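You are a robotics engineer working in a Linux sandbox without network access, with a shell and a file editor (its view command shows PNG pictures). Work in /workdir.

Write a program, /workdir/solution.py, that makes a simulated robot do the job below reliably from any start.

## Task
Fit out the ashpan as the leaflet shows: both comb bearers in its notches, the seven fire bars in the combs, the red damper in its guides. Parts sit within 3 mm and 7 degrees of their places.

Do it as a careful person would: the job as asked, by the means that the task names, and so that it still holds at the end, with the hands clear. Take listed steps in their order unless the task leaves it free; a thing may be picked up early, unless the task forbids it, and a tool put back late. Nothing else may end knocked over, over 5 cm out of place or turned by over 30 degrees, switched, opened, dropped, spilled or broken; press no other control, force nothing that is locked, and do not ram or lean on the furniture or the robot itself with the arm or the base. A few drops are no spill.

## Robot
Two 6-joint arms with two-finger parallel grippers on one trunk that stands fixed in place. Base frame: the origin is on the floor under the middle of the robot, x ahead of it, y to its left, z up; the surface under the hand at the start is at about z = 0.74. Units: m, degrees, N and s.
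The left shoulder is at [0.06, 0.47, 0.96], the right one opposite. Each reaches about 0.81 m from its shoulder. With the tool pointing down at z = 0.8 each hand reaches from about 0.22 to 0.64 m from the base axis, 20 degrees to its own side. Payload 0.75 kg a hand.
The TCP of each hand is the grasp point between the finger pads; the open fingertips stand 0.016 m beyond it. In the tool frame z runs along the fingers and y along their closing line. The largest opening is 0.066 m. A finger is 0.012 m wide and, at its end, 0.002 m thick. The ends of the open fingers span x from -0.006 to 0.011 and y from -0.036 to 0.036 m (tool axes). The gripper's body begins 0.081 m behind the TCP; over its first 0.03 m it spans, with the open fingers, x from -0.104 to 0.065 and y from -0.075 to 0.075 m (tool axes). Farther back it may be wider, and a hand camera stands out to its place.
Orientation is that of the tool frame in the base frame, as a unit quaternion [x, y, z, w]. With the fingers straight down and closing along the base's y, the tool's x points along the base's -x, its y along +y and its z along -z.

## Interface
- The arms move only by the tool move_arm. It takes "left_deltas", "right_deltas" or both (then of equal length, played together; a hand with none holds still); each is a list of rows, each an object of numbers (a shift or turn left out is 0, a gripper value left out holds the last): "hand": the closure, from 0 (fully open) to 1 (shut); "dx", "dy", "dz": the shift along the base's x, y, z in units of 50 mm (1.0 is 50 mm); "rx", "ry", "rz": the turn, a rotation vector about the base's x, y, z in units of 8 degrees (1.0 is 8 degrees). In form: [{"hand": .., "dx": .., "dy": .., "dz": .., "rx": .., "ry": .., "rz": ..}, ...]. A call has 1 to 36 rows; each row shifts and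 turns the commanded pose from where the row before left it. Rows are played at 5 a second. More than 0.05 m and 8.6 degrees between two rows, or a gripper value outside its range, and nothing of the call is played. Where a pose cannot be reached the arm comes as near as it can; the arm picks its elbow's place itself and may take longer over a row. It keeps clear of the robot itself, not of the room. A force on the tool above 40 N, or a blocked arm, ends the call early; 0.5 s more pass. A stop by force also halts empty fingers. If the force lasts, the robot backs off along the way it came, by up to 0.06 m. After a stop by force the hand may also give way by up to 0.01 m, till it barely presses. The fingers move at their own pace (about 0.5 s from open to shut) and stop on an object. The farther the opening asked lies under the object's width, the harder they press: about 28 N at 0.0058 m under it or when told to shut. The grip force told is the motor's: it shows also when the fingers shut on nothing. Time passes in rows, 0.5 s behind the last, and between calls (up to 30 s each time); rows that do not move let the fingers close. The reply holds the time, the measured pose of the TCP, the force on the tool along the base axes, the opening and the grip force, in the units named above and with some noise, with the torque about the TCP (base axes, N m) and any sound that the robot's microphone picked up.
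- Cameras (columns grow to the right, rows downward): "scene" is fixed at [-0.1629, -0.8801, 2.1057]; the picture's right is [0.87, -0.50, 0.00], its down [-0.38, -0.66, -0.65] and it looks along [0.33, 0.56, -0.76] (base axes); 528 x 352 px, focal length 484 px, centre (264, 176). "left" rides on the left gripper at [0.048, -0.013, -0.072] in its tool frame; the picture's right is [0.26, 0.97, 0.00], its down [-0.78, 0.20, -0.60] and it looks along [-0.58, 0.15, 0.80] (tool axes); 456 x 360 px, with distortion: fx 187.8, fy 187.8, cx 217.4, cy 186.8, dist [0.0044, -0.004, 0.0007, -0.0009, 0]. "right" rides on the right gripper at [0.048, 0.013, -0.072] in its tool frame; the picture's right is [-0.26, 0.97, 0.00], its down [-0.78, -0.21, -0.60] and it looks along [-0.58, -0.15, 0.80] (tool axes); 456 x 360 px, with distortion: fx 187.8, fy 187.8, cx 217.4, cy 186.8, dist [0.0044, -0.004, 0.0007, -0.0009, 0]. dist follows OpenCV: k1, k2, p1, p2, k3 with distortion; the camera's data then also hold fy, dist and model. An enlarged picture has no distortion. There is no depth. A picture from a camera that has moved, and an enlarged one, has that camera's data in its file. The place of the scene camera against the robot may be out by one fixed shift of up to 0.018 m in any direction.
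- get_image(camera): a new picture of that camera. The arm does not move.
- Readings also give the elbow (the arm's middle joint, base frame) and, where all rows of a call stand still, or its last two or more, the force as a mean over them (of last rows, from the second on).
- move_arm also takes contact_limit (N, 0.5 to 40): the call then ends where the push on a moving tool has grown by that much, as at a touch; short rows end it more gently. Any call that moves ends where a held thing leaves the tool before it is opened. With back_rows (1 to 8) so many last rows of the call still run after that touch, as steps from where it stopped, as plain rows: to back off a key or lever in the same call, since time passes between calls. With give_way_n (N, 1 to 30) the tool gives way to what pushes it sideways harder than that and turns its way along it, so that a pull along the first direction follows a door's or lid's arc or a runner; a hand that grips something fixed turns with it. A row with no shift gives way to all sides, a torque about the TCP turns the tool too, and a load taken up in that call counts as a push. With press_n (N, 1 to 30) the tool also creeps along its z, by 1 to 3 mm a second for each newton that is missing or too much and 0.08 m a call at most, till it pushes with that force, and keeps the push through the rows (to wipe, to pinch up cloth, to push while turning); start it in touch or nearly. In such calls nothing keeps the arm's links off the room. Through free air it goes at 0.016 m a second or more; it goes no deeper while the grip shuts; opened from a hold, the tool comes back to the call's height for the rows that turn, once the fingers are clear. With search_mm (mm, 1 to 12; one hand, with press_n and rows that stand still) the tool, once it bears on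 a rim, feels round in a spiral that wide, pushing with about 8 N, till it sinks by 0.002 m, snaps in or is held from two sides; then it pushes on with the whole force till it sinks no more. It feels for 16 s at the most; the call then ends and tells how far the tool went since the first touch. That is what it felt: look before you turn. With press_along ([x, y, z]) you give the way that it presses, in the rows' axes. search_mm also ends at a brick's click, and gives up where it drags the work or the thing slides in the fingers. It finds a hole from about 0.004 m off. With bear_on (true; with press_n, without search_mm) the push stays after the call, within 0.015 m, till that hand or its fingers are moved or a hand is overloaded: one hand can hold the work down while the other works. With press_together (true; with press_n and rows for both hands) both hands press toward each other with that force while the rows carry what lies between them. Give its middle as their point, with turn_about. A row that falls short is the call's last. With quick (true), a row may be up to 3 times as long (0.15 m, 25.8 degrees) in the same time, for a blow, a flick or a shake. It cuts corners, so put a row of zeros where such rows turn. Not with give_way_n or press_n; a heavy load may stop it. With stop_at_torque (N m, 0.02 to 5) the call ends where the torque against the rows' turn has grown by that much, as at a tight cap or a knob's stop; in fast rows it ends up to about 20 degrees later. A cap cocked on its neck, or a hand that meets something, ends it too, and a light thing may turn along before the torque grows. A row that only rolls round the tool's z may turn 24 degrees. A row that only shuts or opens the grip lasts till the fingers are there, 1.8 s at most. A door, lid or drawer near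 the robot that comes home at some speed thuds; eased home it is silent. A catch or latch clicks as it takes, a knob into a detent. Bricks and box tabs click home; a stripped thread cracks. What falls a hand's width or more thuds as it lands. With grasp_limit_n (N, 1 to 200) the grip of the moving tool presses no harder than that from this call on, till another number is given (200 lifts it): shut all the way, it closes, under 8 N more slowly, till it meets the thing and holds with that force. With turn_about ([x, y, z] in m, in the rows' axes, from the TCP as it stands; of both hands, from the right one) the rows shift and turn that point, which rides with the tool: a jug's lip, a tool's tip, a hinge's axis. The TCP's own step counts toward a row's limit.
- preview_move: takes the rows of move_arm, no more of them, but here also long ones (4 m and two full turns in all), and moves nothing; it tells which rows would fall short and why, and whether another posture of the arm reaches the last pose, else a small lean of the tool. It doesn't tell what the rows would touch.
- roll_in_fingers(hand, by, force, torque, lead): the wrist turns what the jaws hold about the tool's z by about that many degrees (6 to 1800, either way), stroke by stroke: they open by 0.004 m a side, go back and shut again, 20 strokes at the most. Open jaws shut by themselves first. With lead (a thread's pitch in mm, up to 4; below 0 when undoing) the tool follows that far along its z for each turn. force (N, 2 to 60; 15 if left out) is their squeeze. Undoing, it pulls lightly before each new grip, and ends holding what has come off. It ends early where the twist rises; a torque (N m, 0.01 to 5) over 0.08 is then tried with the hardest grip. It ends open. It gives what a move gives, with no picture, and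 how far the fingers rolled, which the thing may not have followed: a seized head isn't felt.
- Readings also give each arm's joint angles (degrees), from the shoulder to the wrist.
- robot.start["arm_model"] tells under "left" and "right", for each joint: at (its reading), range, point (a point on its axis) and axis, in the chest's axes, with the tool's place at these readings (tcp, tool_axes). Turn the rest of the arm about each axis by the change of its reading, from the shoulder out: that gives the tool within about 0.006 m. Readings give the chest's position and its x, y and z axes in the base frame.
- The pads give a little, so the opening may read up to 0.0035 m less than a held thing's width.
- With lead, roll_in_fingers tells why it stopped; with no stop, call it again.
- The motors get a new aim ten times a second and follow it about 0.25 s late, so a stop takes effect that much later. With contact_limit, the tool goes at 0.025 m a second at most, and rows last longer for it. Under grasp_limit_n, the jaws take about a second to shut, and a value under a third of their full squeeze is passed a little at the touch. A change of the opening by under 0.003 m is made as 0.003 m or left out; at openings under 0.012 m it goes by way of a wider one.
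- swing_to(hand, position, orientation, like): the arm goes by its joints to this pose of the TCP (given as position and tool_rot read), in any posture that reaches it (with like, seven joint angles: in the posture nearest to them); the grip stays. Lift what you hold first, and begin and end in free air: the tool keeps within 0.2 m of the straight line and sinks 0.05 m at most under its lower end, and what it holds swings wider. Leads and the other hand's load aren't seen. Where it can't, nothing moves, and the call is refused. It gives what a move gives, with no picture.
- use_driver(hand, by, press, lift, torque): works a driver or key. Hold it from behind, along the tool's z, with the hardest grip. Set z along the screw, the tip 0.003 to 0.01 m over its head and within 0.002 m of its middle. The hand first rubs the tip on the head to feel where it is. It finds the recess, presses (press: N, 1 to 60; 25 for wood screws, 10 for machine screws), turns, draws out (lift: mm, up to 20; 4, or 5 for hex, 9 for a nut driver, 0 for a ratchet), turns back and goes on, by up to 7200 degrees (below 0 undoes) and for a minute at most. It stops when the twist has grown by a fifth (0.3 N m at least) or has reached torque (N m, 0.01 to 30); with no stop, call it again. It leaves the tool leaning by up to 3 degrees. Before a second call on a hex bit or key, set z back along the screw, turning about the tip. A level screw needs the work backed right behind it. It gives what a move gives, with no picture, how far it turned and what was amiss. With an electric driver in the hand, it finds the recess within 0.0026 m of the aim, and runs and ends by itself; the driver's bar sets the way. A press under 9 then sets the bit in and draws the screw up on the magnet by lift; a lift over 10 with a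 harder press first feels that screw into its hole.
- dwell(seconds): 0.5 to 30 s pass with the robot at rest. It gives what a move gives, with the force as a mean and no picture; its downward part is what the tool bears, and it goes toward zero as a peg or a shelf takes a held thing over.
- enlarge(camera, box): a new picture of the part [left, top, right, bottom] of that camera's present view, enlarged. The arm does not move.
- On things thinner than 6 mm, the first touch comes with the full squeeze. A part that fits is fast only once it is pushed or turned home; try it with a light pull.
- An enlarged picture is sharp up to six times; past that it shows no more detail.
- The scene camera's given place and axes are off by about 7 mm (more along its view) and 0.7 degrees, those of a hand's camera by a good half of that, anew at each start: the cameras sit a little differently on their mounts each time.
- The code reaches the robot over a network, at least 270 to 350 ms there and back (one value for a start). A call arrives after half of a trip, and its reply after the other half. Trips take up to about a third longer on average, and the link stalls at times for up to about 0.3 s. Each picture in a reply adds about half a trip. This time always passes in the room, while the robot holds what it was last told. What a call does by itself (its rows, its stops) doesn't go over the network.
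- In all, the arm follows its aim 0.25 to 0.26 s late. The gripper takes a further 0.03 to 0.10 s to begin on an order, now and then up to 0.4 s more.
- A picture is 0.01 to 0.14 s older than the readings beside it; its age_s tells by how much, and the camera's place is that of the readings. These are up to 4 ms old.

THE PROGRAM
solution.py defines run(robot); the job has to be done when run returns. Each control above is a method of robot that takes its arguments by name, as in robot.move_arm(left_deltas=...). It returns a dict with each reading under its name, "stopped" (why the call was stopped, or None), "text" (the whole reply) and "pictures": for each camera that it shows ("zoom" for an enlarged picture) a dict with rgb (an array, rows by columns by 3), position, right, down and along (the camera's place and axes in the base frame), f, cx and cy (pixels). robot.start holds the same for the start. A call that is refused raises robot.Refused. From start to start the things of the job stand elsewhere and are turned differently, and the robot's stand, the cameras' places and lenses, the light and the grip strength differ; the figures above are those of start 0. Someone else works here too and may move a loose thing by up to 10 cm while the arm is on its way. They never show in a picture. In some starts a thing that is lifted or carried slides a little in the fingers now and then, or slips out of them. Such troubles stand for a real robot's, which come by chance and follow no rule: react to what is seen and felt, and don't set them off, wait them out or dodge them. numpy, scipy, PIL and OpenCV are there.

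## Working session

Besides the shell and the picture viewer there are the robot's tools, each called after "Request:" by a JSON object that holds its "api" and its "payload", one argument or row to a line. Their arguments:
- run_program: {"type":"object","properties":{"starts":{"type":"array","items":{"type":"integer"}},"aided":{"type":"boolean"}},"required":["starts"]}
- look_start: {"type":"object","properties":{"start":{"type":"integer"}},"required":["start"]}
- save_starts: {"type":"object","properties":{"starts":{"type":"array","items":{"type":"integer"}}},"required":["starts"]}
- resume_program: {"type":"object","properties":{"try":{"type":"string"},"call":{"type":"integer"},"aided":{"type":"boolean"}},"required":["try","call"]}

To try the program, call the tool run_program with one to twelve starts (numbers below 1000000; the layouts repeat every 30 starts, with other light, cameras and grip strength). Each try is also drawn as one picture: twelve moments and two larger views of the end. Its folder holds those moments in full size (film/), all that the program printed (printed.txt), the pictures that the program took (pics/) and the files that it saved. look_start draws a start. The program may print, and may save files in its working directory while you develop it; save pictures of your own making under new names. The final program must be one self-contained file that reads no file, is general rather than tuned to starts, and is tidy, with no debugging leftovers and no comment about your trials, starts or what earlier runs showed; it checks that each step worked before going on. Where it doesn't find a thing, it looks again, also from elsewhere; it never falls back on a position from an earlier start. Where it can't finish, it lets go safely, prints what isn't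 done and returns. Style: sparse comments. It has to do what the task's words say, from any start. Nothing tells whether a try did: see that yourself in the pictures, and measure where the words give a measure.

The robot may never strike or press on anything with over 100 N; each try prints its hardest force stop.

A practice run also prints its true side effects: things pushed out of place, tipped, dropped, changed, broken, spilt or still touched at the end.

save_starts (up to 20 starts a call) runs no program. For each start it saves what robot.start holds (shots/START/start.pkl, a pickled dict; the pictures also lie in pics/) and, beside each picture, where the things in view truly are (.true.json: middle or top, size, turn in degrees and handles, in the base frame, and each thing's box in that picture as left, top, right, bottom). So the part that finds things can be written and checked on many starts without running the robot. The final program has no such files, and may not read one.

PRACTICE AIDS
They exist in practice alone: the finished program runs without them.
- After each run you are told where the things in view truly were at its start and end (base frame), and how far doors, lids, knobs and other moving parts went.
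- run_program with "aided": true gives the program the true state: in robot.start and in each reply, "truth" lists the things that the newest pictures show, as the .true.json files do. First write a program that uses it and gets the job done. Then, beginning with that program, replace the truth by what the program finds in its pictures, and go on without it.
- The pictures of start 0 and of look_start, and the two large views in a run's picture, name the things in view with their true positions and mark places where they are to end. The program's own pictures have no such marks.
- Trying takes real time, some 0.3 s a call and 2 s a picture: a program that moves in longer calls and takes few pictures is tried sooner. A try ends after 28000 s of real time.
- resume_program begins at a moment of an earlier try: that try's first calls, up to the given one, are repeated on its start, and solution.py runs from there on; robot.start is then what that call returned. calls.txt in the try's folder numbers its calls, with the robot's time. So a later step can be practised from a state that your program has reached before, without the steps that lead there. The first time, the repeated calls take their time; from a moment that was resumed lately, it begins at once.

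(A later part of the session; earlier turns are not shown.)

```bash
cd /workdir && cat lib/c_arm.py lib/d_rig.py lib/e_route.py
```

```text
# ---------------------------------------------------------------- arms

UPPER, OFFSET, FORE, HAND = 0.3, 0.06, 0.3, 0.2
TOOL_AXES = pose((HAND, 0, 0), (0, np.pi / 2, 0))
MOUNTS = {'left': pose((0.0481, -0.0128, -0.0717), (-0.5433, -0.4187, 1.2633)),
          'right': pose((0.0481, 0.0128, -0.0717), (-0.4479, -0.5826, 1.7585))}
JOINT_AXES = (2, 1, 1, 0, 1, 0)
WIDEST = 0.066
MASSES = {'bar': 0.27, 'bearer': 0.2, 'damper': 0.1}


def joint_frames(q):
    """The frame of each joint and of the tool, from the shoulder."""
    shifts = (0, 0, 0), (0, 0, 0), (OFFSET, 0, UPPER), (0, 0, 0), (FORE, 0, 0), (0, 0, 0)
    frames = [np.eye(4)]
    for shift, axis, angle in zip(shifts, JOINT_AXES, q - np.array([0, 0, np.pi / 2, 0, 0, 0])):
        frames.append(frames[-1] @ pose(shift, np.eye(3)[axis] * angle))
    return frames[1:] + [frames[-1] @ TOOL_AXES]


def joint_twists(frames, about):
    axes = np.array([F[:3, k] for F, k in zip(frames, JOINT_AXES)])
    return np.vstack([np.cross(axes, about - np.array([F[:3, 3] for F in frames[:6]])).T, axes.T])


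def joint_angles(T):
    """Angles that put the tool at T from the shoulder, elbow up; out of reach the arm is straight."""
    W = T @ invert(TOOL_AXES)
    x, y, z = W[:3, 3]
    upper, crank = np.hypot(UPPER, OFFSET), np.arctan2(OFFSET, UPPER)
    bend = np.arccos(np.clip((x * x + y * y + z * z - upper ** 2 - FORE ** 2) / (2 * upper * FORE), -1, 1))
    lift = np.arctan2(np.hypot(x, y), z) - np.arctan2(FORE * np.sin(bend), upper + FORE * np.cos(bend))
    swing = np.arctan2(y, x)
    M = (pose(turn=(0, np.pi / 2 - lift - bend, 0)) @ pose(turn=(0, 0, -swing)) @ W)[:3, :3]
    return np.array([swing, lift - crank, bend + crank, np.arctan2(M[1, 0], -M[2, 0]),
                     np.arccos(np.clip(M[0, 0], -1, 1)), np.arctan2(M[0, 1], M[0, 2])])


class Joints(Frame):
    """The chain from shoulder to tool; its six errors are the offsets of the joint readings."""

    def __init__(self, belief, parent):
        super().__init__(belief, parent, None, np.array([0.7, 1, 1, 2, 2.5, 2.5]) * DEG)
        self.q, self.offset = np.zeros(6), np.zeros(6)

    def nudge(self, change):
        self.offset = self.offset + change

    def frames(self, q):
        base = self.parent.pose()
        return [base @ F for F in joint_frames(q + self.offset)]

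    def pose(self):
        return self.frames(self.q)[-1]

    def twists(self):
        return joint_twists(self.frames(self.q), np.zeros(3))


class Lag:
    """Learns how far each joint stays behind its command, through weight and friction."""
    BAND = np.array([0.32, 0.8, 0.42, 0.2, 0.25, 0.22]) * DEG
    GIVE = np.array([0, -0.115, -0.12, -0.8, -0.8, 0]) * DEG
    LEAST_STEP = np.array([0.06, 0.08, 0.14, 0.14, 0.16, 0.16]) * DEG

    def __init__(self):
        self.gain = np.c_[np.zeros(6), self.GIVE, self.BAND]
        self.P = np.diag(np.c_[0.3 * self.BAND, 0.2 * self.GIVE, 0.25 * self.BAND].ravel() ** 2)

    @staticmethod
    def terms(q, way, load):
        frames = joint_frames(q)
        masses = ((2, 0.93, apply(frames[1], np.array([0.02, 0, 0.2]))), (3, 0.8, apply(frames[2], np.array([0.15, 0, 0]))),
                  (6, 1.15, apply(frames[6], np.array([-0.008, 0, -0.125]))), (6, load, frames[6][:3, 3]))
        torque = sum(-9.81 * m * joint_twists(frames, at)[2] * (np.arange(6) < n) for n, m, at in masses)
        return np.c_[np.ones(6), torque, way]

    def command(self, q, way, load):
        return q + (self.gain * self.terms(q, way, load)).sum(1)

    def learn(self, goal, reached, way, load, travel):
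        frames = joint_frames(goal)
        noise = np.linalg.pinv(joint_twists(frames, frames[-1][:3, 3]) / spread(0.6, 0.2)[:, None])
        R = noise @ noise.T + np.diag(np.where(np.abs(way) < 1, DEG, 0.06 * DEG) ** 2)
        A = block_diag(*self.terms(goal, way, load))
        self.P += np.diag(np.outer(self.BAND * min(0.06, 0.02 + travel / 2), (1, 0, 0.5)).ravel() ** 2)
        K = self.P @ A.T @ np.linalg.inv(A @ self.P @ A.T + R)
        self.gain += (K @ np.clip(goal - reached, -0.7 * DEG, 0.7 * DEG)).reshape(6, 3)
        self.P -= K @ A @ self.P


class Arm:
    LOW = np.array([-100, -60, 27, -120, 15, -168]) * DEG
    HIGH = np.array([100, 66, 165, 120, 120, 168]) * DEG

    def __init__(self, belief, start, side):
        self.side, self.sign = side, 1 if side == 'left' else -1
        self.mirror = np.array([-self.sign, 1, 1, -self.sign, 1, -self.sign])
        self.shoulder = pose(np.add(start['arm_model'][side]['point'][1], start['chest position']))
        self.joints = Joints(belief, Frame(belief, None, self.shoulder, spread(8, 0.3)))
        self.tool = Frame(belief, self.joints, np.eye(4), spread((0.5, 0.5, 1), 0.1))
        self.camera = Frame(belief, self.tool, MOUNTS[side], spread(4, 0.4))
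        self.lag, self.bias = Lag(), np.zeros(3)
        self.commanded = self.held = self.grip = None
        self.read(start)

    def read(self, reply):
        """Joint angles from all readings together, which is finer than any one of them."""
        q = np.delete(reply[self.side + '_joint angles'], 2) * self.mirror * DEG
        told = pose(reply[self.side + '_position'] - self.bias, Rotation.from_quat(reply[self.side + '_tool_rot']).as_rotvec())
        told, frames = invert(self.shoulder) @ told, joint_frames(q)
        J = joint_twists(frames, frames[-1][:3, 3]) / spread(0.15, 0.07)[:, None]
        miss = step_between(frames[-1], told) / spread(0.15, 0.07)
        self.joints.q = q + np.linalg.solve(J.T @ J + np.eye(6) / (0.05 * DEG) ** 2, J.T @ miss)
        self.gap = reply[self.side + '_finger_gap']

    def read_picture(self, picture):
        told = invert(self.shoulder) @ picture.told @ invert(MOUNTS[self.side])
        self.bias += 0.2 * np.clip(self.nominal(self.joints.q)[:3, 3] - (self.shoulder @ told)[:3, 3], -MM / 2, MM / 2)
        self.joints.q = joint_angles(told)

    def nominal(self, q):
        return self.shoulder @ joint_frames(q)[-1]

    def pose_at(self, q):
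        return self.joints.frames(q)[-1] @ self.tool.local

    def solve(self, T):
        return joint_angles(invert(self.joints.parent.local) @ T @ invert(self.tool.local)) - self.joints.offset

    def allows(self, q, margin=0):
        stretch = q[2] + self.joints.offset[2] > self.LOW[2] + margin
        return stretch and (q > self.LOW + margin - (0, 0, 1, 0, 0, 0)).all() and (q < self.HIGH - margin).all()

    def load(self):
        return MASSES[self.held.kind] if self.held else 0

    def lost_load(self):
        return self.held is not None and self.gap < 0.3 * self.grip.width

    def solids(self, q=None, gap=None):
        frames = self.joints.frames(self.joints.q if q is None else q)
        hand = hand_solids(frames[-1] @ self.tool.local, self.gap if gap is None else gap)
        return hand + [(FOREARM, frames[3]), (UPPER_ARM, frames[1])]

    def rows_to(self, q):
        goal = self.nominal(q)
        step = step_between(self.commanded, goal) / spread(50, 8)
        n = int(max(np.linalg.norm(step[:3]) / 0.98, np.linalg.norm(step[3:]) / 1.05)) + 1
        self.commanded = goal
        return [dict(zip(('dx', 'dy', 'dz', 'rx', 'ry', 'rz'), map(float, step / n)))] * n

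    def rows(self, path, pace):
        """Rows along a path of joint angles, eased in and out, that push each joint through its friction."""
        path = np.array([self.joints.q] + list(path))
        poses = [self.nominal(q) for q in path]
        steps = np.array([step_between(A, B) for A, B in zip(poses, poses[1:])])
        cost = np.maximum(np.linalg.norm(steps[:, :3], axis=1) / pace,
                          np.linalg.norm(steps[:, 3:], axis=1) / min(7.5 * DEG, 6 * pace))
        arc = np.r_[0, np.cumsum(cost + 1e-9)]
        count = int(arc[-1]) + 2
        speed = np.minimum(1, np.minimum(np.arange(1, count + 1) / 2, (np.arange(count, 0, -1) - 0.4) / 2.6))
        marks = np.cumsum(speed) / speed.sum() * arc[-1]
        stops = np.array([np.interp(marks, arc, joint) for joint in path.T]).T
        rows, way = [], np.zeros(6)
        for before, q in zip(np.vstack([path[:1], stops]), stops):
            way = np.clip(way + (q - before) / Lag.LEAST_STEP, -1, 1)
            rows += self.rows_to(self.lag.command(q, way, self.load()))
        self.aim = stops[-1], way, np.abs(path[-1] - path[0]).max()
        return rows + [{}]


def hand_solids(T, gap):
    return [(part[s], T @ pose((0, s * gap / 2, 0))) for part in (FINGERS, KNUCKLES) for s in (-1, 1)] + [(PALM, T)]


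# ---------------------------------------------------------------- the robot as a whole

ENOUGH = {'pan': 0.5, 'rack': 0.4, 'bar': 0.55, 'bearer': 0.45, 'damper': 0.45}


class Rig:
    """Moves the arms and keeps the belief in line with the pictures."""
    SLACK = np.diag(spread(0.15, 0.1) ** 2)

    def __init__(self, robot):
        self.robot, self.belief = robot, Belief()
        self.arms = [Arm(self.belief, robot.start, side) for side in ('left', 'right')]
        self.things, self.backdrop = [], []

    def other(self, arm):
        return self.arms[arm is self.arms[0]]

    def holder(self, thing):
        return next((arm for arm in self.arms if arm.held is thing), None)

    def read(self, reply):
        for arm in self.arms:
            arm.read(reply)
        return reply

    def take_command(self, arm):
        """Rows count from the last command, so give one outright at the start and after a stop."""
        q = arm.lag.command(arm.joints.q, np.zeros(6), arm.load())
        T = arm.commanded = arm.nominal(q)
        try:
            self.read(self.robot.swing_to(hand=arm.side, position=T[:3, 3].tolist(),
                                          orientation=Rotation.from_matrix(T[:3, :3]).as_quat().tolist(),
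                                          like=np.insert(q * arm.mirror / DEG, 2, 0).tolist()))
        except self.robot.Refused:
            pass

    def play(self, arm, rows, **options):
        for i in range(0, len(rows), 36):
            stopped = self.read(self.robot.move_arm(**{arm.side + '_deltas': rows[i:i + 36]}, **options))['stopped']
            if stopped:
                arm.commanded = None
                raise Setback(f'a move was stopped: {stopped}')
            if any(a.lost_load() for a in self.arms):
                arm.commanded = None
                raise Setback('a part has slipped from the fingers')

    def follow(self, arm, path, pace=0.035, free=True):
        if arm.commanded is None:
            self.take_command(arm)
        self.play(arm, arm.rows(path, pace))
        goal, way, travel = arm.aim
        arm.joints.loosen(np.full(6, 0.04 * DEG * np.sqrt(travel)))
        if free:
            arm.lag.learn(goal, arm.joints.q, way, arm.load(), travel)

    def reach(self, arm, goal, pace=0.012, free=True):
        """Go straight to a pose of the tool."""
        start = arm.tool.pose()
        step = step_between(start, goal)
        n = int(np.linalg.norm(step[:3]) / (4 * MM)) + 1
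        self.follow(arm, [arm.solve(pose(start[:3, 3] + t * step[:3], t * step[3:]) @ pose(-start[:3, 3]) @ start)
                          for t in np.arange(1, n + 1) / n], pace, free)

    def set_gap(self, arm, gap):
        self.play(arm, [{'hand': float(np.clip(1 - gap / WIDEST, 0, 1))}])

    def snap(self, arm, centre=None):
        """A picture from the hand; with a centre, the part round that pixel enlarged twice."""
        if centre is None:
            picture = Picture(self.robot.get_image(camera=arm.side)['pictures'][arm.side])
        else:
            left, top = np.clip(centre - (114, 90), 0, (228, 180)).astype(int).tolist()
            picture = Picture(self.robot.enlarge(camera=arm.side, box=[left, top, left + 228, top + 180])['pictures']['zoom'])
        arm.read_picture(picture)
        picture.arm, picture.q = arm, arm.joints.q
        if centre is None and arm.held is None and arm.gap > 0.02:
            fingers = Edges(picture, invert(arm.camera.local), hand_solids(np.eye(4), arm.gap)[:2], [], outline=True)
            self.measure(arm.tool, arm.camera, fingers, 0.6)
        own, view = arm.solids(), invert(arm.camera.pose())
        picture.mask([(s, view @ T) for s, T in own[:4] + own[5:] + self.other(arm).solids()], 4 * picture.zoom)
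        return picture

    def edges(self, picture, thing):
        view = invert(picture.arm.camera.pose())
        others = [(t.shape, view @ t.pose()) for t in self.things if t.known and t is not thing]
        return Edges(picture, view @ thing.pose(), [(thing.shape, np.eye(4))], others)

    def measure(self, frame, camera, edges, enough, guess=None):
        """Fit the frame to the picture and take the result in if it is likely and has enough support."""
        A = frame.against(camera)
        S = A @ self.belief.P @ A.T + self.SLACK
        found, H, support = edges.fit(invert(camera.pose()) @ frame.pose(), S, guess)
        if support >= enough and found @ np.linalg.solve(S, found) < 60:
            self.belief.update(A, S, H, found)
            return support
        return min(support, enough - 0.01)

    def study(self, picture, things, seen=None):
        """Measure the things in a picture, new or old; seen is a first guess at the pose in the camera's frame."""
        arm = picture.arm
        now, arm.joints.q = arm.joints.q, picture.q
        for thing in things:
            edges, guess = self.edges(picture, thing), None
            if seen is not None:
                guess = step_between(np.eye(4), invert(thing.pose()) @ arm.camera.pose() @ seen)
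            if edges.count >= 25:
                picture.support[thing] = self.measure(thing, arm.camera, edges, ENOUGH[thing.kind], guess), edges.count
        arm.joints.q = now

    # ------------------------------------------------------------ keeping clear

    def room(self, arm, q, gap=None, skip=(), limit=0.03, other=True):
        """How far the arm and its load stay from the table, the known things and, by half, the other arm."""
        solids = arm.solids(q, gap)
        if arm.held:
            solids.append((arm.held.shape, arm.pose_at(q) @ arm.held.local))
        around = [t.solid() for t in self.things if t.known and t is not arm.held and t not in skip]
        limit = clearance(solids, around, min(limit, self.open_room(solids[:5] + solids[7:])))
        return clearance(solids, self.other(arm).solids(), 2 * limit) / 2 if other and limit > 0 else limit

    def open_room(self, solids):
        """Distance to the table, to the robot's own stand and to the space behind the work, where the leaflet leans."""
        x, y, z = np.vstack([apply(T, np.vstack(shape.pieces)) for shape, T in solids]).T
        back = np.full(len(x), 0.56)
        for left, right, far in self.backdrop:
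            back = np.where((y > right - 0.1) & (y < left + 0.1), np.maximum(back, far + 0.04), back)
        stand = np.maximum.reduce([x - 0.185, z - 0.865, 0.8 - z])
        return min((z - TABLE).min() + 2 * MM, (back + 0.45 * (z - TABLE) - x).min(), stand.min())

    def route(self, arm, goal, skip=()):
        """A clear path of joint angles to the goal, or None."""
        start = arm.joints.q
        need = min(0.018, *(0.9 * self.room(arm, q, skip=skip) - 1.5 * MM for q in (start, goal)))
        moved = np.linalg.norm((arm.nominal(goal) - arm.nominal(start))[:3, 3]) / 0.015
        t = np.linspace(0, 1, int(max(6, moved, np.abs(goal - start).max() / (5 * DEG))) + 1)[1:, None]
        lifts = [np.array([0, -back, fold, 0, back - fold, 0]) for back, fold in ((0, 0), (5, 1), (11, 4), (20, 13), (35, 30), (55, 50))]
        for detour in lifts + [lifts[k % 6] + RANDOM.normal(size=6) * (20, 8, 12, 20, 20, 30) for k in range(90)]:
            path = start + t * (goal - start) + np.minimum(1, 3.5 * np.minimum(t, 1 - t)) * detour * DEG
            if all(arm.allows(q, -8 * DEG) and self.room(arm, q, skip=skip) >= need for q in RANDOM.permutation(path)):
                return path
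        return None

    def go(self, arm, goal, skip=()):
        path = self.route(arm, goal, skip)
        if path is None:
            raise Setback(f'the {arm.side} arm finds no clear way')
        self.follow(arm, path)


def facing(yaw, lean):
    """Tool orientation: the camera looks toward yaw, and a positive lean turns it further down."""
    return pose(turn=(0, 0, yaw)) @ pose(turn=(0, lean + np.pi, 0))


def viewpoint(arm, spot, distance, yaw, lean):
    """Joint angles that show the spot in the part of the picture that the fingers leave free."""
    T = facing(yaw, lean)
    camera = T @ arm.camera.local
    T[:3, 3] = spot - apply(camera, distance * unit(np.array([0, -0.55, 1])))
    return arm.solve(T)
```

```bash
cd /workdir && cat lib/f_find.py lib/g_plan.py
```

```text
# ---------------------------------------------------------------- finding things

# How things rest when level: roll about the long axis in degrees, and height of the lowest point over the table in mm.
RESTS = {'pan': [(0, 0)], 'rack': [(0, 0)], 'bar': [(0, 0), (0, 10), (0, 10), (82, 0), (82, 28), (0, 34)],
         'bearer': [(0, 0), (0, 22), (90, 0), (90, 28)], 'damper': [(0, 8), (0, 8), (90, 0), (90, 8)]}
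FIXTURES = 'pan', 'rack'
COARSE, FINE = 2.2, 1.1
TOLL = {'pan': 0, 'rack': 0.2, 'bar': 0.2, 'bearer': 0.08, 'damper': 0.15}
MOST_ROLL = {'pan': 0, 'rack': 0, 'bar': 180, 'bearer': 115, 'damper': 115}


def poses(shifts, turns):
    T = np.tile(np.eye(4), (len(shifts), 1, 1))
    T[:, :3, :3], T[:, :3, 3] = turns, shifts
    return T


class Sketch:
    """A coarse model, quick to try at many poses: points on edges, past their ends, and inside for the colour."""

    def __init__(self, kind):
        shape, self.layer, self.toll = SHAPES[kind], 12 + list(SHAPES).index(kind), TOLL[kind]
        convex = np.flatnonzero(shape.convex)
        keep = convex[np.argsort(shape.rank[convex])[:240 if kind in FIXTURES else 120]]
        points, steps = shape.points[keep], shape.steps[keep] * len(convex) / len(keep)
        eyes = 10 * unit(np.array(list(itertools.product(range(-4, 5), repeat=3))) + (0.03, 0.02, 0.01))
        visible = np.array([shape.cast(eye, points - eye) > 1 - 4e-5 for eye in eyes])
        level = np.abs(unit(steps))[:, :2 if kind in FIXTURES else 1].max(1) > 0.999
        self.lines = np.c_[points, steps][level]
        ends = level & (np.abs(points[:, 0]) > shape.high[0] - 0.02) & (kind not in FIXTURES)
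        inside = RANDOM.uniform(shape.low, shape.high, (3000, 3))
        inside = inside[shape.distance(inside) < 0][:30]
        order = RANDOM.permutation(len(points) + ends.sum() + len(inside))
        past = points[ends] + np.sign(points[ends]) * (0.024, 0, 0)
        self.points = np.vstack([points, past, inside])[order].astype(np.float32)
        self.steps = np.vstack([steps, steps[ends], 0 * inside])[order].astype(np.float32)
        self.sign = np.r_[np.ones(len(points)), np.full(len(past), -1.5), np.ones(len(inside))][order]
        self.inner = order >= len(points) + len(past)
        self.visible = np.c_[visible, visible[:, ends], np.ones((len(eyes), len(inside)), bool)][:, order]
        corners = np.vstack(shape.pieces)
        self.corners = corners[ConvexHull(corners).vertices]


SKETCHES = {kind: Sketch(kind) for kind in SHAPES}


class Clues:
    """What one picture offers to a search: straight segments, and odds for edges of each direction and for colours."""

    def __init__(self, picture):
        self.picture = picture
        self.begin([])
        gx, gy = (cv2.Sobel(picture.log, -1, *order) / 8 for order in ((1, 0), (0, 1)))
        distances = [self.distance_to_edges(gx, gy, k * np.pi / 12) for k in range(12)]
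        colours = self.colour_odds()
        self.odds = {blur: (40 * np.array([self.edge_odds(d, blur * picture.zoom ** 0.7) for d in distances] + colours)).astype(np.int8)
                     for blur in (COARSE, FINE)}
        grey = picture.log.mean(2), picture.log[..., 0] - picture.log[..., 1] + 4
        found = [cv2.createLineSegmentDetector().detect(np.clip((g - 3.2) * 100, 0, 255).astype(np.uint8))[0] for g in grey]
        ends = np.vstack([np.zeros((0, 1, 4))] + [f for f in found if f is not None]).reshape(-1, 2, 2) + 0.5
        self.segments = ends[np.linalg.norm(ends[:, 1] - ends[:, 0], axis=1) > 12]

    @staticmethod
    def distance_to_edges(gx, gy, angle):
        c, s = np.cos(angle), np.sin(angle)
        y, x = np.mgrid[-3:4, -3:4]
        kernel = np.exp(-0.5 * ((c * x + s * y) / 0.4) ** 2 - 0.5 * ((c * y - s * x) / 1.5) ** 2)
        across, along = (np.linalg.norm(cv2.filter2D(g.astype(np.float32), -1, kernel / kernel.sum()), axis=2)
                         for g in (c * gx + s * gy, c * gy - s * gx))
        ridge = across >= cv2.dilate(across, ((np.abs(c * y - s * x) < 0.5) & (np.hypot(x, y) < 1.5)).astype(np.uint8))
        edge = ridge & (across > 0.025) & (across > 3 * along)
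        return cv2.distanceTransform((~edge).astype(np.uint8), cv2.DIST_L2, 3)

    def edge_odds(self, distance, blur):
        """How much a pixel speaks for a model edge; in clutter, where anything would match, little."""
        near = np.exp(-0.5 * (distance / blur) ** 2)
        return np.log(0.3 + 0.7 * near / np.maximum(cv2.blur(near, (25 * self.picture.zoom,) * 2), 0.15))

    def colour_odds(self):
        """Colours count against the bare table, which takes out the camera's cast."""
        picture = self.picture
        tone = cv2.blur(picture.log, (2, 2)) @ np.array([[1, 1, 1 / 3], [0, -1, 1 / 3], [-1, 0, 1 / 3]])
        spots = apply(invert(self.camera), np.mgrid[0.24:0.6:0.01, -0.33:0.55:0.01, TABLE:TABLE + 0.5].reshape(3, -1).T)
        u, v = picture.project(spots[picture.shows(spots)]).astype(int).T
        if len(u) < 30:
            return [np.zeros(picture.free.shape)] * len(SHAPES)
        sample = tone[v, u]
        yellow, red, light = (tone - np.median(sample[sample[:, 2] >= np.percentile(sample[:, 2], 60)], 0)).transpose(2, 0, 1)
        fits = {'pan': (yellow < -0.1) & (light < 0), 'rack': (yellow > -0.05) & (light < -0.15),
                'bar': (yellow < -0.05) & (light < 0.05) & (light > -1.5), 'damper': red > 0.1,
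                'bearer': ((np.abs(yellow) > 0.04) | (np.abs(light) > 0.25)) & (red < 0.2)}
        return [np.where(fits[kind], 0.1 if kind == 'bearer' else 0.4, -1.5) for kind in SHAPES]

    def begin(self, things):
        """Take the camera's place as it is now believed, and note what the known things cover."""
        picture = self.picture
        self.camera = picture.arm.pose_at(picture.q) @ picture.arm.camera.local
        self.depth = np.where(picture.free, np.inf, 0).astype(np.float32)
        self.depth[[0, 1, 2, -3, -2, -1]] = self.depth[:, [0, 1, 2, -3, -2, -1]] = 0
        self.explained = (~picture.free).astype(np.uint8)
        for thing in things:
            self.cover(thing)

    def rays(self, pixels):
        flat = (pixels - self.picture.centre) / self.picture.f
        return np.concatenate([flat, np.ones_like(flat[..., :1])], -1)

    def cover(self, thing):
        T = invert(thing.pose()) @ self.camera
        grid = np.mgrid[1:self.picture.size[0]:2, 1:self.picture.size[1]:2].T
        depth = thing.shape.cast(T[:3, 3], self.rays(grid).reshape(-1, 3) @ T[:3, :3].T).reshape(grid.shape[:2])
        depth = cv2.erode(np.kron(depth, np.ones((2, 2))).astype(np.float32), np.ones((3, 3), np.uint8))
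        self.depth = np.minimum(self.depth, depth - 4 * MM)
        points = apply(invert(T), Edges(self.picture, invert(T), [(thing.shape, np.eye(4))], []).points)
        for u in self.picture.project(points).astype(int).tolist():
            cv2.circle(self.explained, u, 1 + self.picture.zoom, 1, -1)

    def leads(self):
        """For each segment: the eye, the rays through both ends, and how much of it is not yet explained."""
        t = np.linspace(0.05, 0.95, 10)[:, None, None]
        u = np.clip((self.segments[:, 0] * t + self.segments[:, 1] * (1 - t)).astype(int), 0, self.picture.size - 1)
        fresh = 1 - self.explained[u[..., 1], u[..., 0]].mean(0)
        rays = self.rays(self.segments) @ self.camera[:3, :3].T
        weight = np.linalg.norm(self.segments[:, 1] - self.segments[:, 0], axis=1) * fresh * (fresh > 0.3)
        return np.c_[np.tile(self.camera[:3, 3], (len(rays), 1)), rays.reshape(-1, 6), weight]

    def score(self, sketch, T, blur, count=None):
        """The evidence for each pose, over the pixels of edge that the model shows there."""
        out, picture, inner = np.zeros(len(T)), self.picture, sketch.inner[:count]
        V = (invert(self.camera) @ T).astype(np.float32)
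        near = (V[:, 2, 3] < 0.55) & (np.abs(V[:, :2, 3]) < V[:, 2:3, 3] * 1.25 + 0.1).all(1)
        R, shift = V[near, :3, :3], V[near, :3, 3:]
        P, D = R @ sketch.points[:count].T + shift, R @ sketch.steps[:count].T
        z = np.maximum(P[:, 2], 0.01)
        x, y = P[:, 0] / z, P[:, 1] / z
        dx, dy = D[:, 0] - x * D[:, 2], D[:, 1] - y * D[:, 2]
        u = np.clip(x * picture.f + picture.centre[0], 0, picture.size[0] - 1).astype(int)
        v = np.clip(y * picture.f + picture.centre[1], 0, picture.size[1] - 1).astype(int)
        eye = -R.transpose(0, 2, 1) @ P
        eye = np.rint(4 * eye / np.abs(eye).max(1, keepdims=True) + 4).astype(int)
        shown = sketch.visible[eye[:, 0] * 81 + eye[:, 1] * 9 + eye[:, 2], np.arange(len(inner))] & (self.depth[v, u] > z)
        length = (np.hypot(dx, dy) + 8 * MM * inner) / np.maximum(z, 0.15) * picture.f * shown * (z > 0.03)
        layer = np.where(inner, sketch.layer, np.rint(np.arctan2(dx, -dy) / np.pi * 12).astype(int) % 12)
        gain = self.odds[blur][layer, v, u] * sketch.sign[:count] / 40
        out[near] = (length * np.where(sketch.sign[:count] < 0, np.minimum(gain, 0), gain - sketch.toll)).sum(1)
        return out


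class Finder:
    """Looks for things of a kind anywhere on the table, in several pictures at once."""

    def __init__(self, pictures, known):
        for picture in pictures:
            picture.clues = picture.clues or Clues(picture)
            picture.clues.begin(known)
        self.clues = [picture.clues for picture in pictures]

    def add(self, thing):
        for clues in self.clues:
            clues.cover(thing)

    def evidence(self, kind, T, blur=FINE, count=None):
        return sum(clues.score(SKETCHES[kind], T, blur, count) for clues in self.clues)

    def guesses(self, kind, n, askew):
        """Poses that lay a long edge of the model along a segment; askew, the thing may lie anyhow."""
        sketch, leads = SKETCHES[kind], np.vstack([clues.leads() for clues in self.clues])
        leads = leads[(leads[:, [5, 8]] < -0.2).all(1) & (leads[:, 9] > 0)]
        if not len(leads):
            return np.zeros((0, 4, 4))
        lead, line = RANDOM.choice(leads, n, p=leads[:, 9] / leads[:, 9].sum()), RANDOM.choice(sketch.lines, n)
        odd = RANDOM.random((3, n)) < np.array([[0.2 + 0.7 * askew], [0.6 * askew], [0.5 * askew]]) * (kind not in FIXTURES)
        roll, level = RANDOM.choice(RESTS[kind], n).T
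        level = np.where(odd[0], RANDOM.uniform(0, 65, n), level) * MM
        roll = np.where(odd[1], RANDOM.uniform(0, MOST_ROLL[kind], n), roll) * DEG * RANDOM.choice((-1, 1), n)
        rest = Rotation.from_euler('zx', np.c_[np.arctan2(line[:, 4], line[:, 3]) + RANDOM.choice((0, np.pi), n), roll])
        corners, point = rest.as_matrix() @ sketch.corners.T, rest.apply(line[:, :3])
        low, high = corners.min(2), corners.max(2)
        height = TABLE + level + point[:, 2] - low[:, 2]
        a, b = (lead[:, :3] + ray * ((h - lead[:, 2]) / ray[:, 2])[:, None]
                for ray, h in ((lead[:, 3:6], height), (lead[:, 6:9], height + odd[2] * RANDOM.normal(0, 0.02, n))))
        slack, way = high[:, 0] - low[:, 0] - np.linalg.norm(b - a, axis=1), unit(b - a)
        point[:, 0] = low[:, 0] + slack * np.clip(RANDOM.uniform(-0.6, 1.6, n), 0, 1)
        turn = Rotation.from_euler('yz', np.c_[-np.arcsin(way[:, 2]), np.arctan2(way[:, 1], way[:, 0])])
        T = poses(a - turn.apply(point), (turn * rest).as_matrix())
        return T[(slack > -0.02) & self.on_table(kind, T)]

    @staticmethod
    def on_table(kind, T):
        lowest = (T[:, 2, :3] @ SKETCHES[kind].corners.T).min(1) + T[:, 2, 3] - TABLE
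        return (T[:, 0, 3] > 0.15) & (T[:, 0, 3] < 0.8) & (np.abs(T[:, 1, 3]) < 0.7) & (lowest > -0.004) & (lowest < 0.075)

    def candidates(self, kind, askew, extra=()):
        """The best poses, far enough apart, each improved by random steps; best first."""
        T = self.guesses(kind, 20000, askew)
        T = T[np.argsort(-self.evidence(kind, T, COARSE, 40))[:1200]]
        T = T[np.argsort(-self.evidence(kind, T, COARSE))]
        picked = list(extra)
        for U in T:
            if len(picked) < 24 + len(extra) and all(np.linalg.norm((U - V)[:3, 3]) > 0.008 or
                                                     np.abs(np.abs(U) - np.abs(V)).max() > 0.3 for V in picked):
                picked.append(U)
        T, fixture = np.array(picked).reshape(-1, 4, 4), kind in FIXTURES
        sigma = np.r_[spread((3, 3, 3 * (askew or not fixture)), np.array([1.5 if fixture else 8, 1.5, 1.5]) * askew), 1.5 * DEG]
        for blur in 6 * [COARSE] + 4 * [FINE] if len(T) else ():
            steps = RANDOM.normal(size=(24 * len(T), 7)) * sigma * (RANDOM.random((24 * len(T), 7)) < 0.5) * blur / 2.5
            steps[::24] = 0
            old, wobble = np.repeat(T, 24, 0), Rotation.from_rotvec(steps[:, 3:6]).as_matrix()
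            tries = poses(old[:, :3, 3] + steps[:, :3], Rotation.from_euler('z', steps[:, 6:]).as_matrix() @ old[:, :3, :3] @ wobble)
            merit = self.evidence(kind, tries, blur) - 1e4 * ~(fixture | self.on_table(kind, tries))
            T = tries[merit.reshape(-1, 24).argmax(1) + 24 * np.arange(len(T))]
        return T[np.argsort(-self.evidence(kind, T))]


# ---------------------------------------------------------------- grips and seats

# For each face of a part: its roll about the long axis, where the fingertips go (y, z), the width, the offsets from the middle.
FACES = {'bar': [(0, (0, -9), 12, (0, 12, -12, 24, -24)), (82, (3.3, -14.2), 27, (0, 14, -14, 24, -24)),
                 (-82, (-3.3, -14.2), 27, (0, 14, -14, 24, -24)), (180, (0, -12), 9, (0, 14, -14))],
         'bearer': [(0, (0, -16), 8, (0, 10.5, -10.5, 21, -21)), (90, (3, -12.5), 25, (10.5, -10.5, 31.5, -31.5)),
                    (-90, (-3, -12.5), 25, (10.5, -10.5, 31.5, -31.5)), (180, (0, -10), 8, (0, 21, -21))],
         'damper': [(0, (0, -12), 3, (0, 8, -8)), (90, (1, -46), 44, (32, -32)), (-90, (-1, -46), 44, (32, -32))]}
HOVER = 0.06


class Grip:
    def __init__(self, face, offset, lean, yaw):
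        roll, tip, width, _ = face
        self.roll, self.width = roll * DEG, width * MM
        self.face = pose(np.r_[0, tip] * MM, (self.roll, 0, 0))
        corner = 4.9 * MM * np.sin(abs(lean) * DEG) * (0.4 if roll == 0 else 1)
        self.local = self.face @ pose(turn=(0, 0, yaw)) @ pose((-offset * MM, 0, corner)) @ facing(0, lean * DEG) @ pose(-TIP)
        self.cost = (offset / 20) ** 2 + ((lean - 20) / 35) ** 2 + max(0, abs(lean) - 30) / 12

    def tool(self, part_pose, height=0):
        """Tool pose on a part, or that far out from the gripped face."""
        return part_pose @ pose(self.face[:3, 2] * height) @ self.local


GRIPS = {kind: [Grip(face, offset, lean, yaw) for face in faces for offset in face[3] for yaw in (0, np.pi)
                for lean in (-40, -28, -15, 0, 15, 28, 40)] for kind, faces in FACES.items()}


class Seat:
    """A part's place in the pan, and the stops (aside, up) on the way in."""
    STOPS = {'bearer': [(0, 13)], 'bar': [(0, 12)], 'damper': [(-3, 43), (0.8, 43), (0, 30)]}

    def __init__(self, pan, kind, name, place, yaw):
        self.pan, self.kind, self.name = pan, kind, name
        self.locals = [pose(np.array(place) * MM, (0, 0, yaw + flip)) for flip in (0, np.pi)]
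        self.stops = [pose((0, aside * MM, up * MM)) for aside, up in self.STOPS[kind]]
        self.hover = pose((0, 0, 0.08 if kind == 'damper' else 0.05))

    def holds(self, part, distance=2.6 * MM, angle=6 * DEG):
        return part.kind == self.kind and any(
            np.linalg.norm(apply(T, part.shape.middle) - part.middle()) < distance
            and np.linalg.norm(step_between(T, part.pose())[3:]) < angle for T in self.pan.pose() @ np.array(self.locals))


def leaflet_order(pan):
    return ([Seat(pan, 'bearer', f'comb bearer {i + 1}', (0, y, 54.5), 0) for i, y in enumerate((-65, 65))]
            + [Seat(pan, 'bar', f'fire bar {i + 1}', (21 * (i - 3), 0, 61.8), np.pi / 2) for i in range(7)]
            + [Seat(pan, 'damper', 'damper', (0, -93.3, 71.8), 0)])


def strain(arm, *poses):
    """Cost of holding the tool at these poses; infinite where the arm can't."""
    worst = 0
    for T in poses:
        q = arm.solve(T)
        if not arm.allows(q, 2 * DEG):
            return np.inf
        worst = max(worst, 2 * np.exp(-np.minimum(q - arm.LOW, arm.HIGH - q) / (8 * DEG)).sum() + (q[3] / 1.2) ** 2)
    return worst


def hands_apart(first, second):
    if np.linalg.norm((first.local - second.local)[:3, 3]) < 0.03:
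        return False
    return all(clearance(hand_solids(first.tool(np.eye(4), a), first.width + 0.012),
                         hand_solids(second.tool(np.eye(4), b), second.width + 0.012), 0.02) > 0.015
               for a, b in ((0, 0), (0, 0.03), (0.03, 0)))


class Planner:
    """Chooses arms and grips that take a part to a seat, through hand-overs if need be."""

    def __init__(self, rig, pan):
        self.rig, self.pan, self.variety = rig, pan, 0

    def picks(self, part):
        T = part.pose()
        costs = {(arm, grip): strain(arm, grip.tool(T), grip.tool(T, HOVER)) + grip.cost + self.variety * RANDOM.random()
                 for arm in self.rig.arms for grip in GRIPS[part.kind] if (T @ grip.face)[2, 2] > 0.55}
        return {key: cost for key, cost in costs.items() if cost < np.inf}

    def put(self, arm, grip, seat):
        """The cost of seating a part that the arm holds by this grip, and the better way round for it."""
        pan, options = self.pan.pose(), [(np.inf, None)]
        for local in seat.locals if grip.roll == 0 else ():
            cost = strain(arm, grip.tool(pan @ local), grip.tool(pan @ seat.hover @ local))
            if cost < np.inf and self.rig.open_room(hand_solids(grip.tool(pan @ local), grip.width)) > 5 * MM:
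                options.append((cost, local))
        return min(options, key=lambda option: option[0])

    def puts(self, seat):
        costs = {(arm, grip): self.put(arm, grip, seat)[0] for arm in self.rig.arms for grip in GRIPS[seat.kind]}
        return {key: cost for key, cost in costs.items() if cost < np.inf}

    def rank(self, parts, seats):
        """The parts, led by the one for the first seat with which all seats are filled with the least trouble."""
        picks, puts = [self.picks(part) for part in parts], [self.puts(seat) for seat in seats]
        cost = np.array([[min([10] + [pick[key] + put[key] for key in pick if key in put]) for pick in picks] for put in puts])
        cost[0] -= 100
        best = parts[linear_sum_assignment(cost)[1][0]]
        return sorted(parts, key=lambda part: part is not best)

    def opening(self, arm, grip, part):
        """The widest opening with which the fingers get down beside the part, or None."""
        for extra, need in ((12, 3), (7, 1.5), (5, 0.5)):
            gap = grip.width + extra * MM
            if all(self.rig.room(arm, arm.solve(grip.tool(part.pose(), height)), gap, [part], 5 * MM, False) > need * MM
                   for height in (0, 0.015, HOVER)):
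                return gap
        return None

    def pick(self, part, seat):
        """Arm, grip and opening for taking a part on its way to the seat, or None."""
        picks, puts = self.picks(part), self.puts(seat)
        for arm, grip in sorted(picks, key=lambda key: picks[key] + puts.get(key, 10)):
            gap = self.opening(arm, grip, part)
            if gap and ((arm, grip) in puts or self.relay(arm, grip, part.kind, puts)):
                return arm, grip, gap
        return None

    def relay(self, giver, first, kind, puts, twice=True):
        """Where to hand the part over and the taker's grip, from which it is seated or once more handed over."""
        taker = self.rig.other(giver)
        grips = [grip for grip in GRIPS[kind] if (taker, grip) in puts or twice and first.roll != 0 and grip.roll == 0]
        for second in sorted(grips, key=lambda grip: grip.cost + puts.get((taker, grip), 10)):
            meeting = self.meeting(giver, first, second) if hands_apart(first, second) else None
            if meeting is not None and ((taker, second) in puts or self.relay(taker, second, kind, puts, False)):
                return meeting, second
        return None

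    def meeting(self, giver, first, second):
        """A pose of the part in the air at which both arms can have their grips on it."""
        taker, options = self.rig.other(giver), []
        for x, yaw in itertools.product((0.34, 0.4), np.arange(12) * 30 * DEG):
            T = pose((x, 0, TABLE + 0.19), (0, 0, yaw)) @ pose(turn=(-(first.roll + second.roll) / 2, 0, 0))
            options.append((strain(giver, first.tool(T), first.tool(T, HOVER))
                            + strain(taker, second.tool(T), second.tool(T, HOVER)), T))
        for cost, T in sorted(options, key=lambda option: option[0]):
            if cost < np.inf:
                one, two = (arm.solids(arm.solve(grip.tool(T)), grip.width) for arm, grip in ((giver, first), (taker, second)))
                if clearance(one[4:], two[4:], 0.03) > 0.025 and self.rig.open_room(one[:5] + two[:5]) > 0.02:
                    return T
        return None
```

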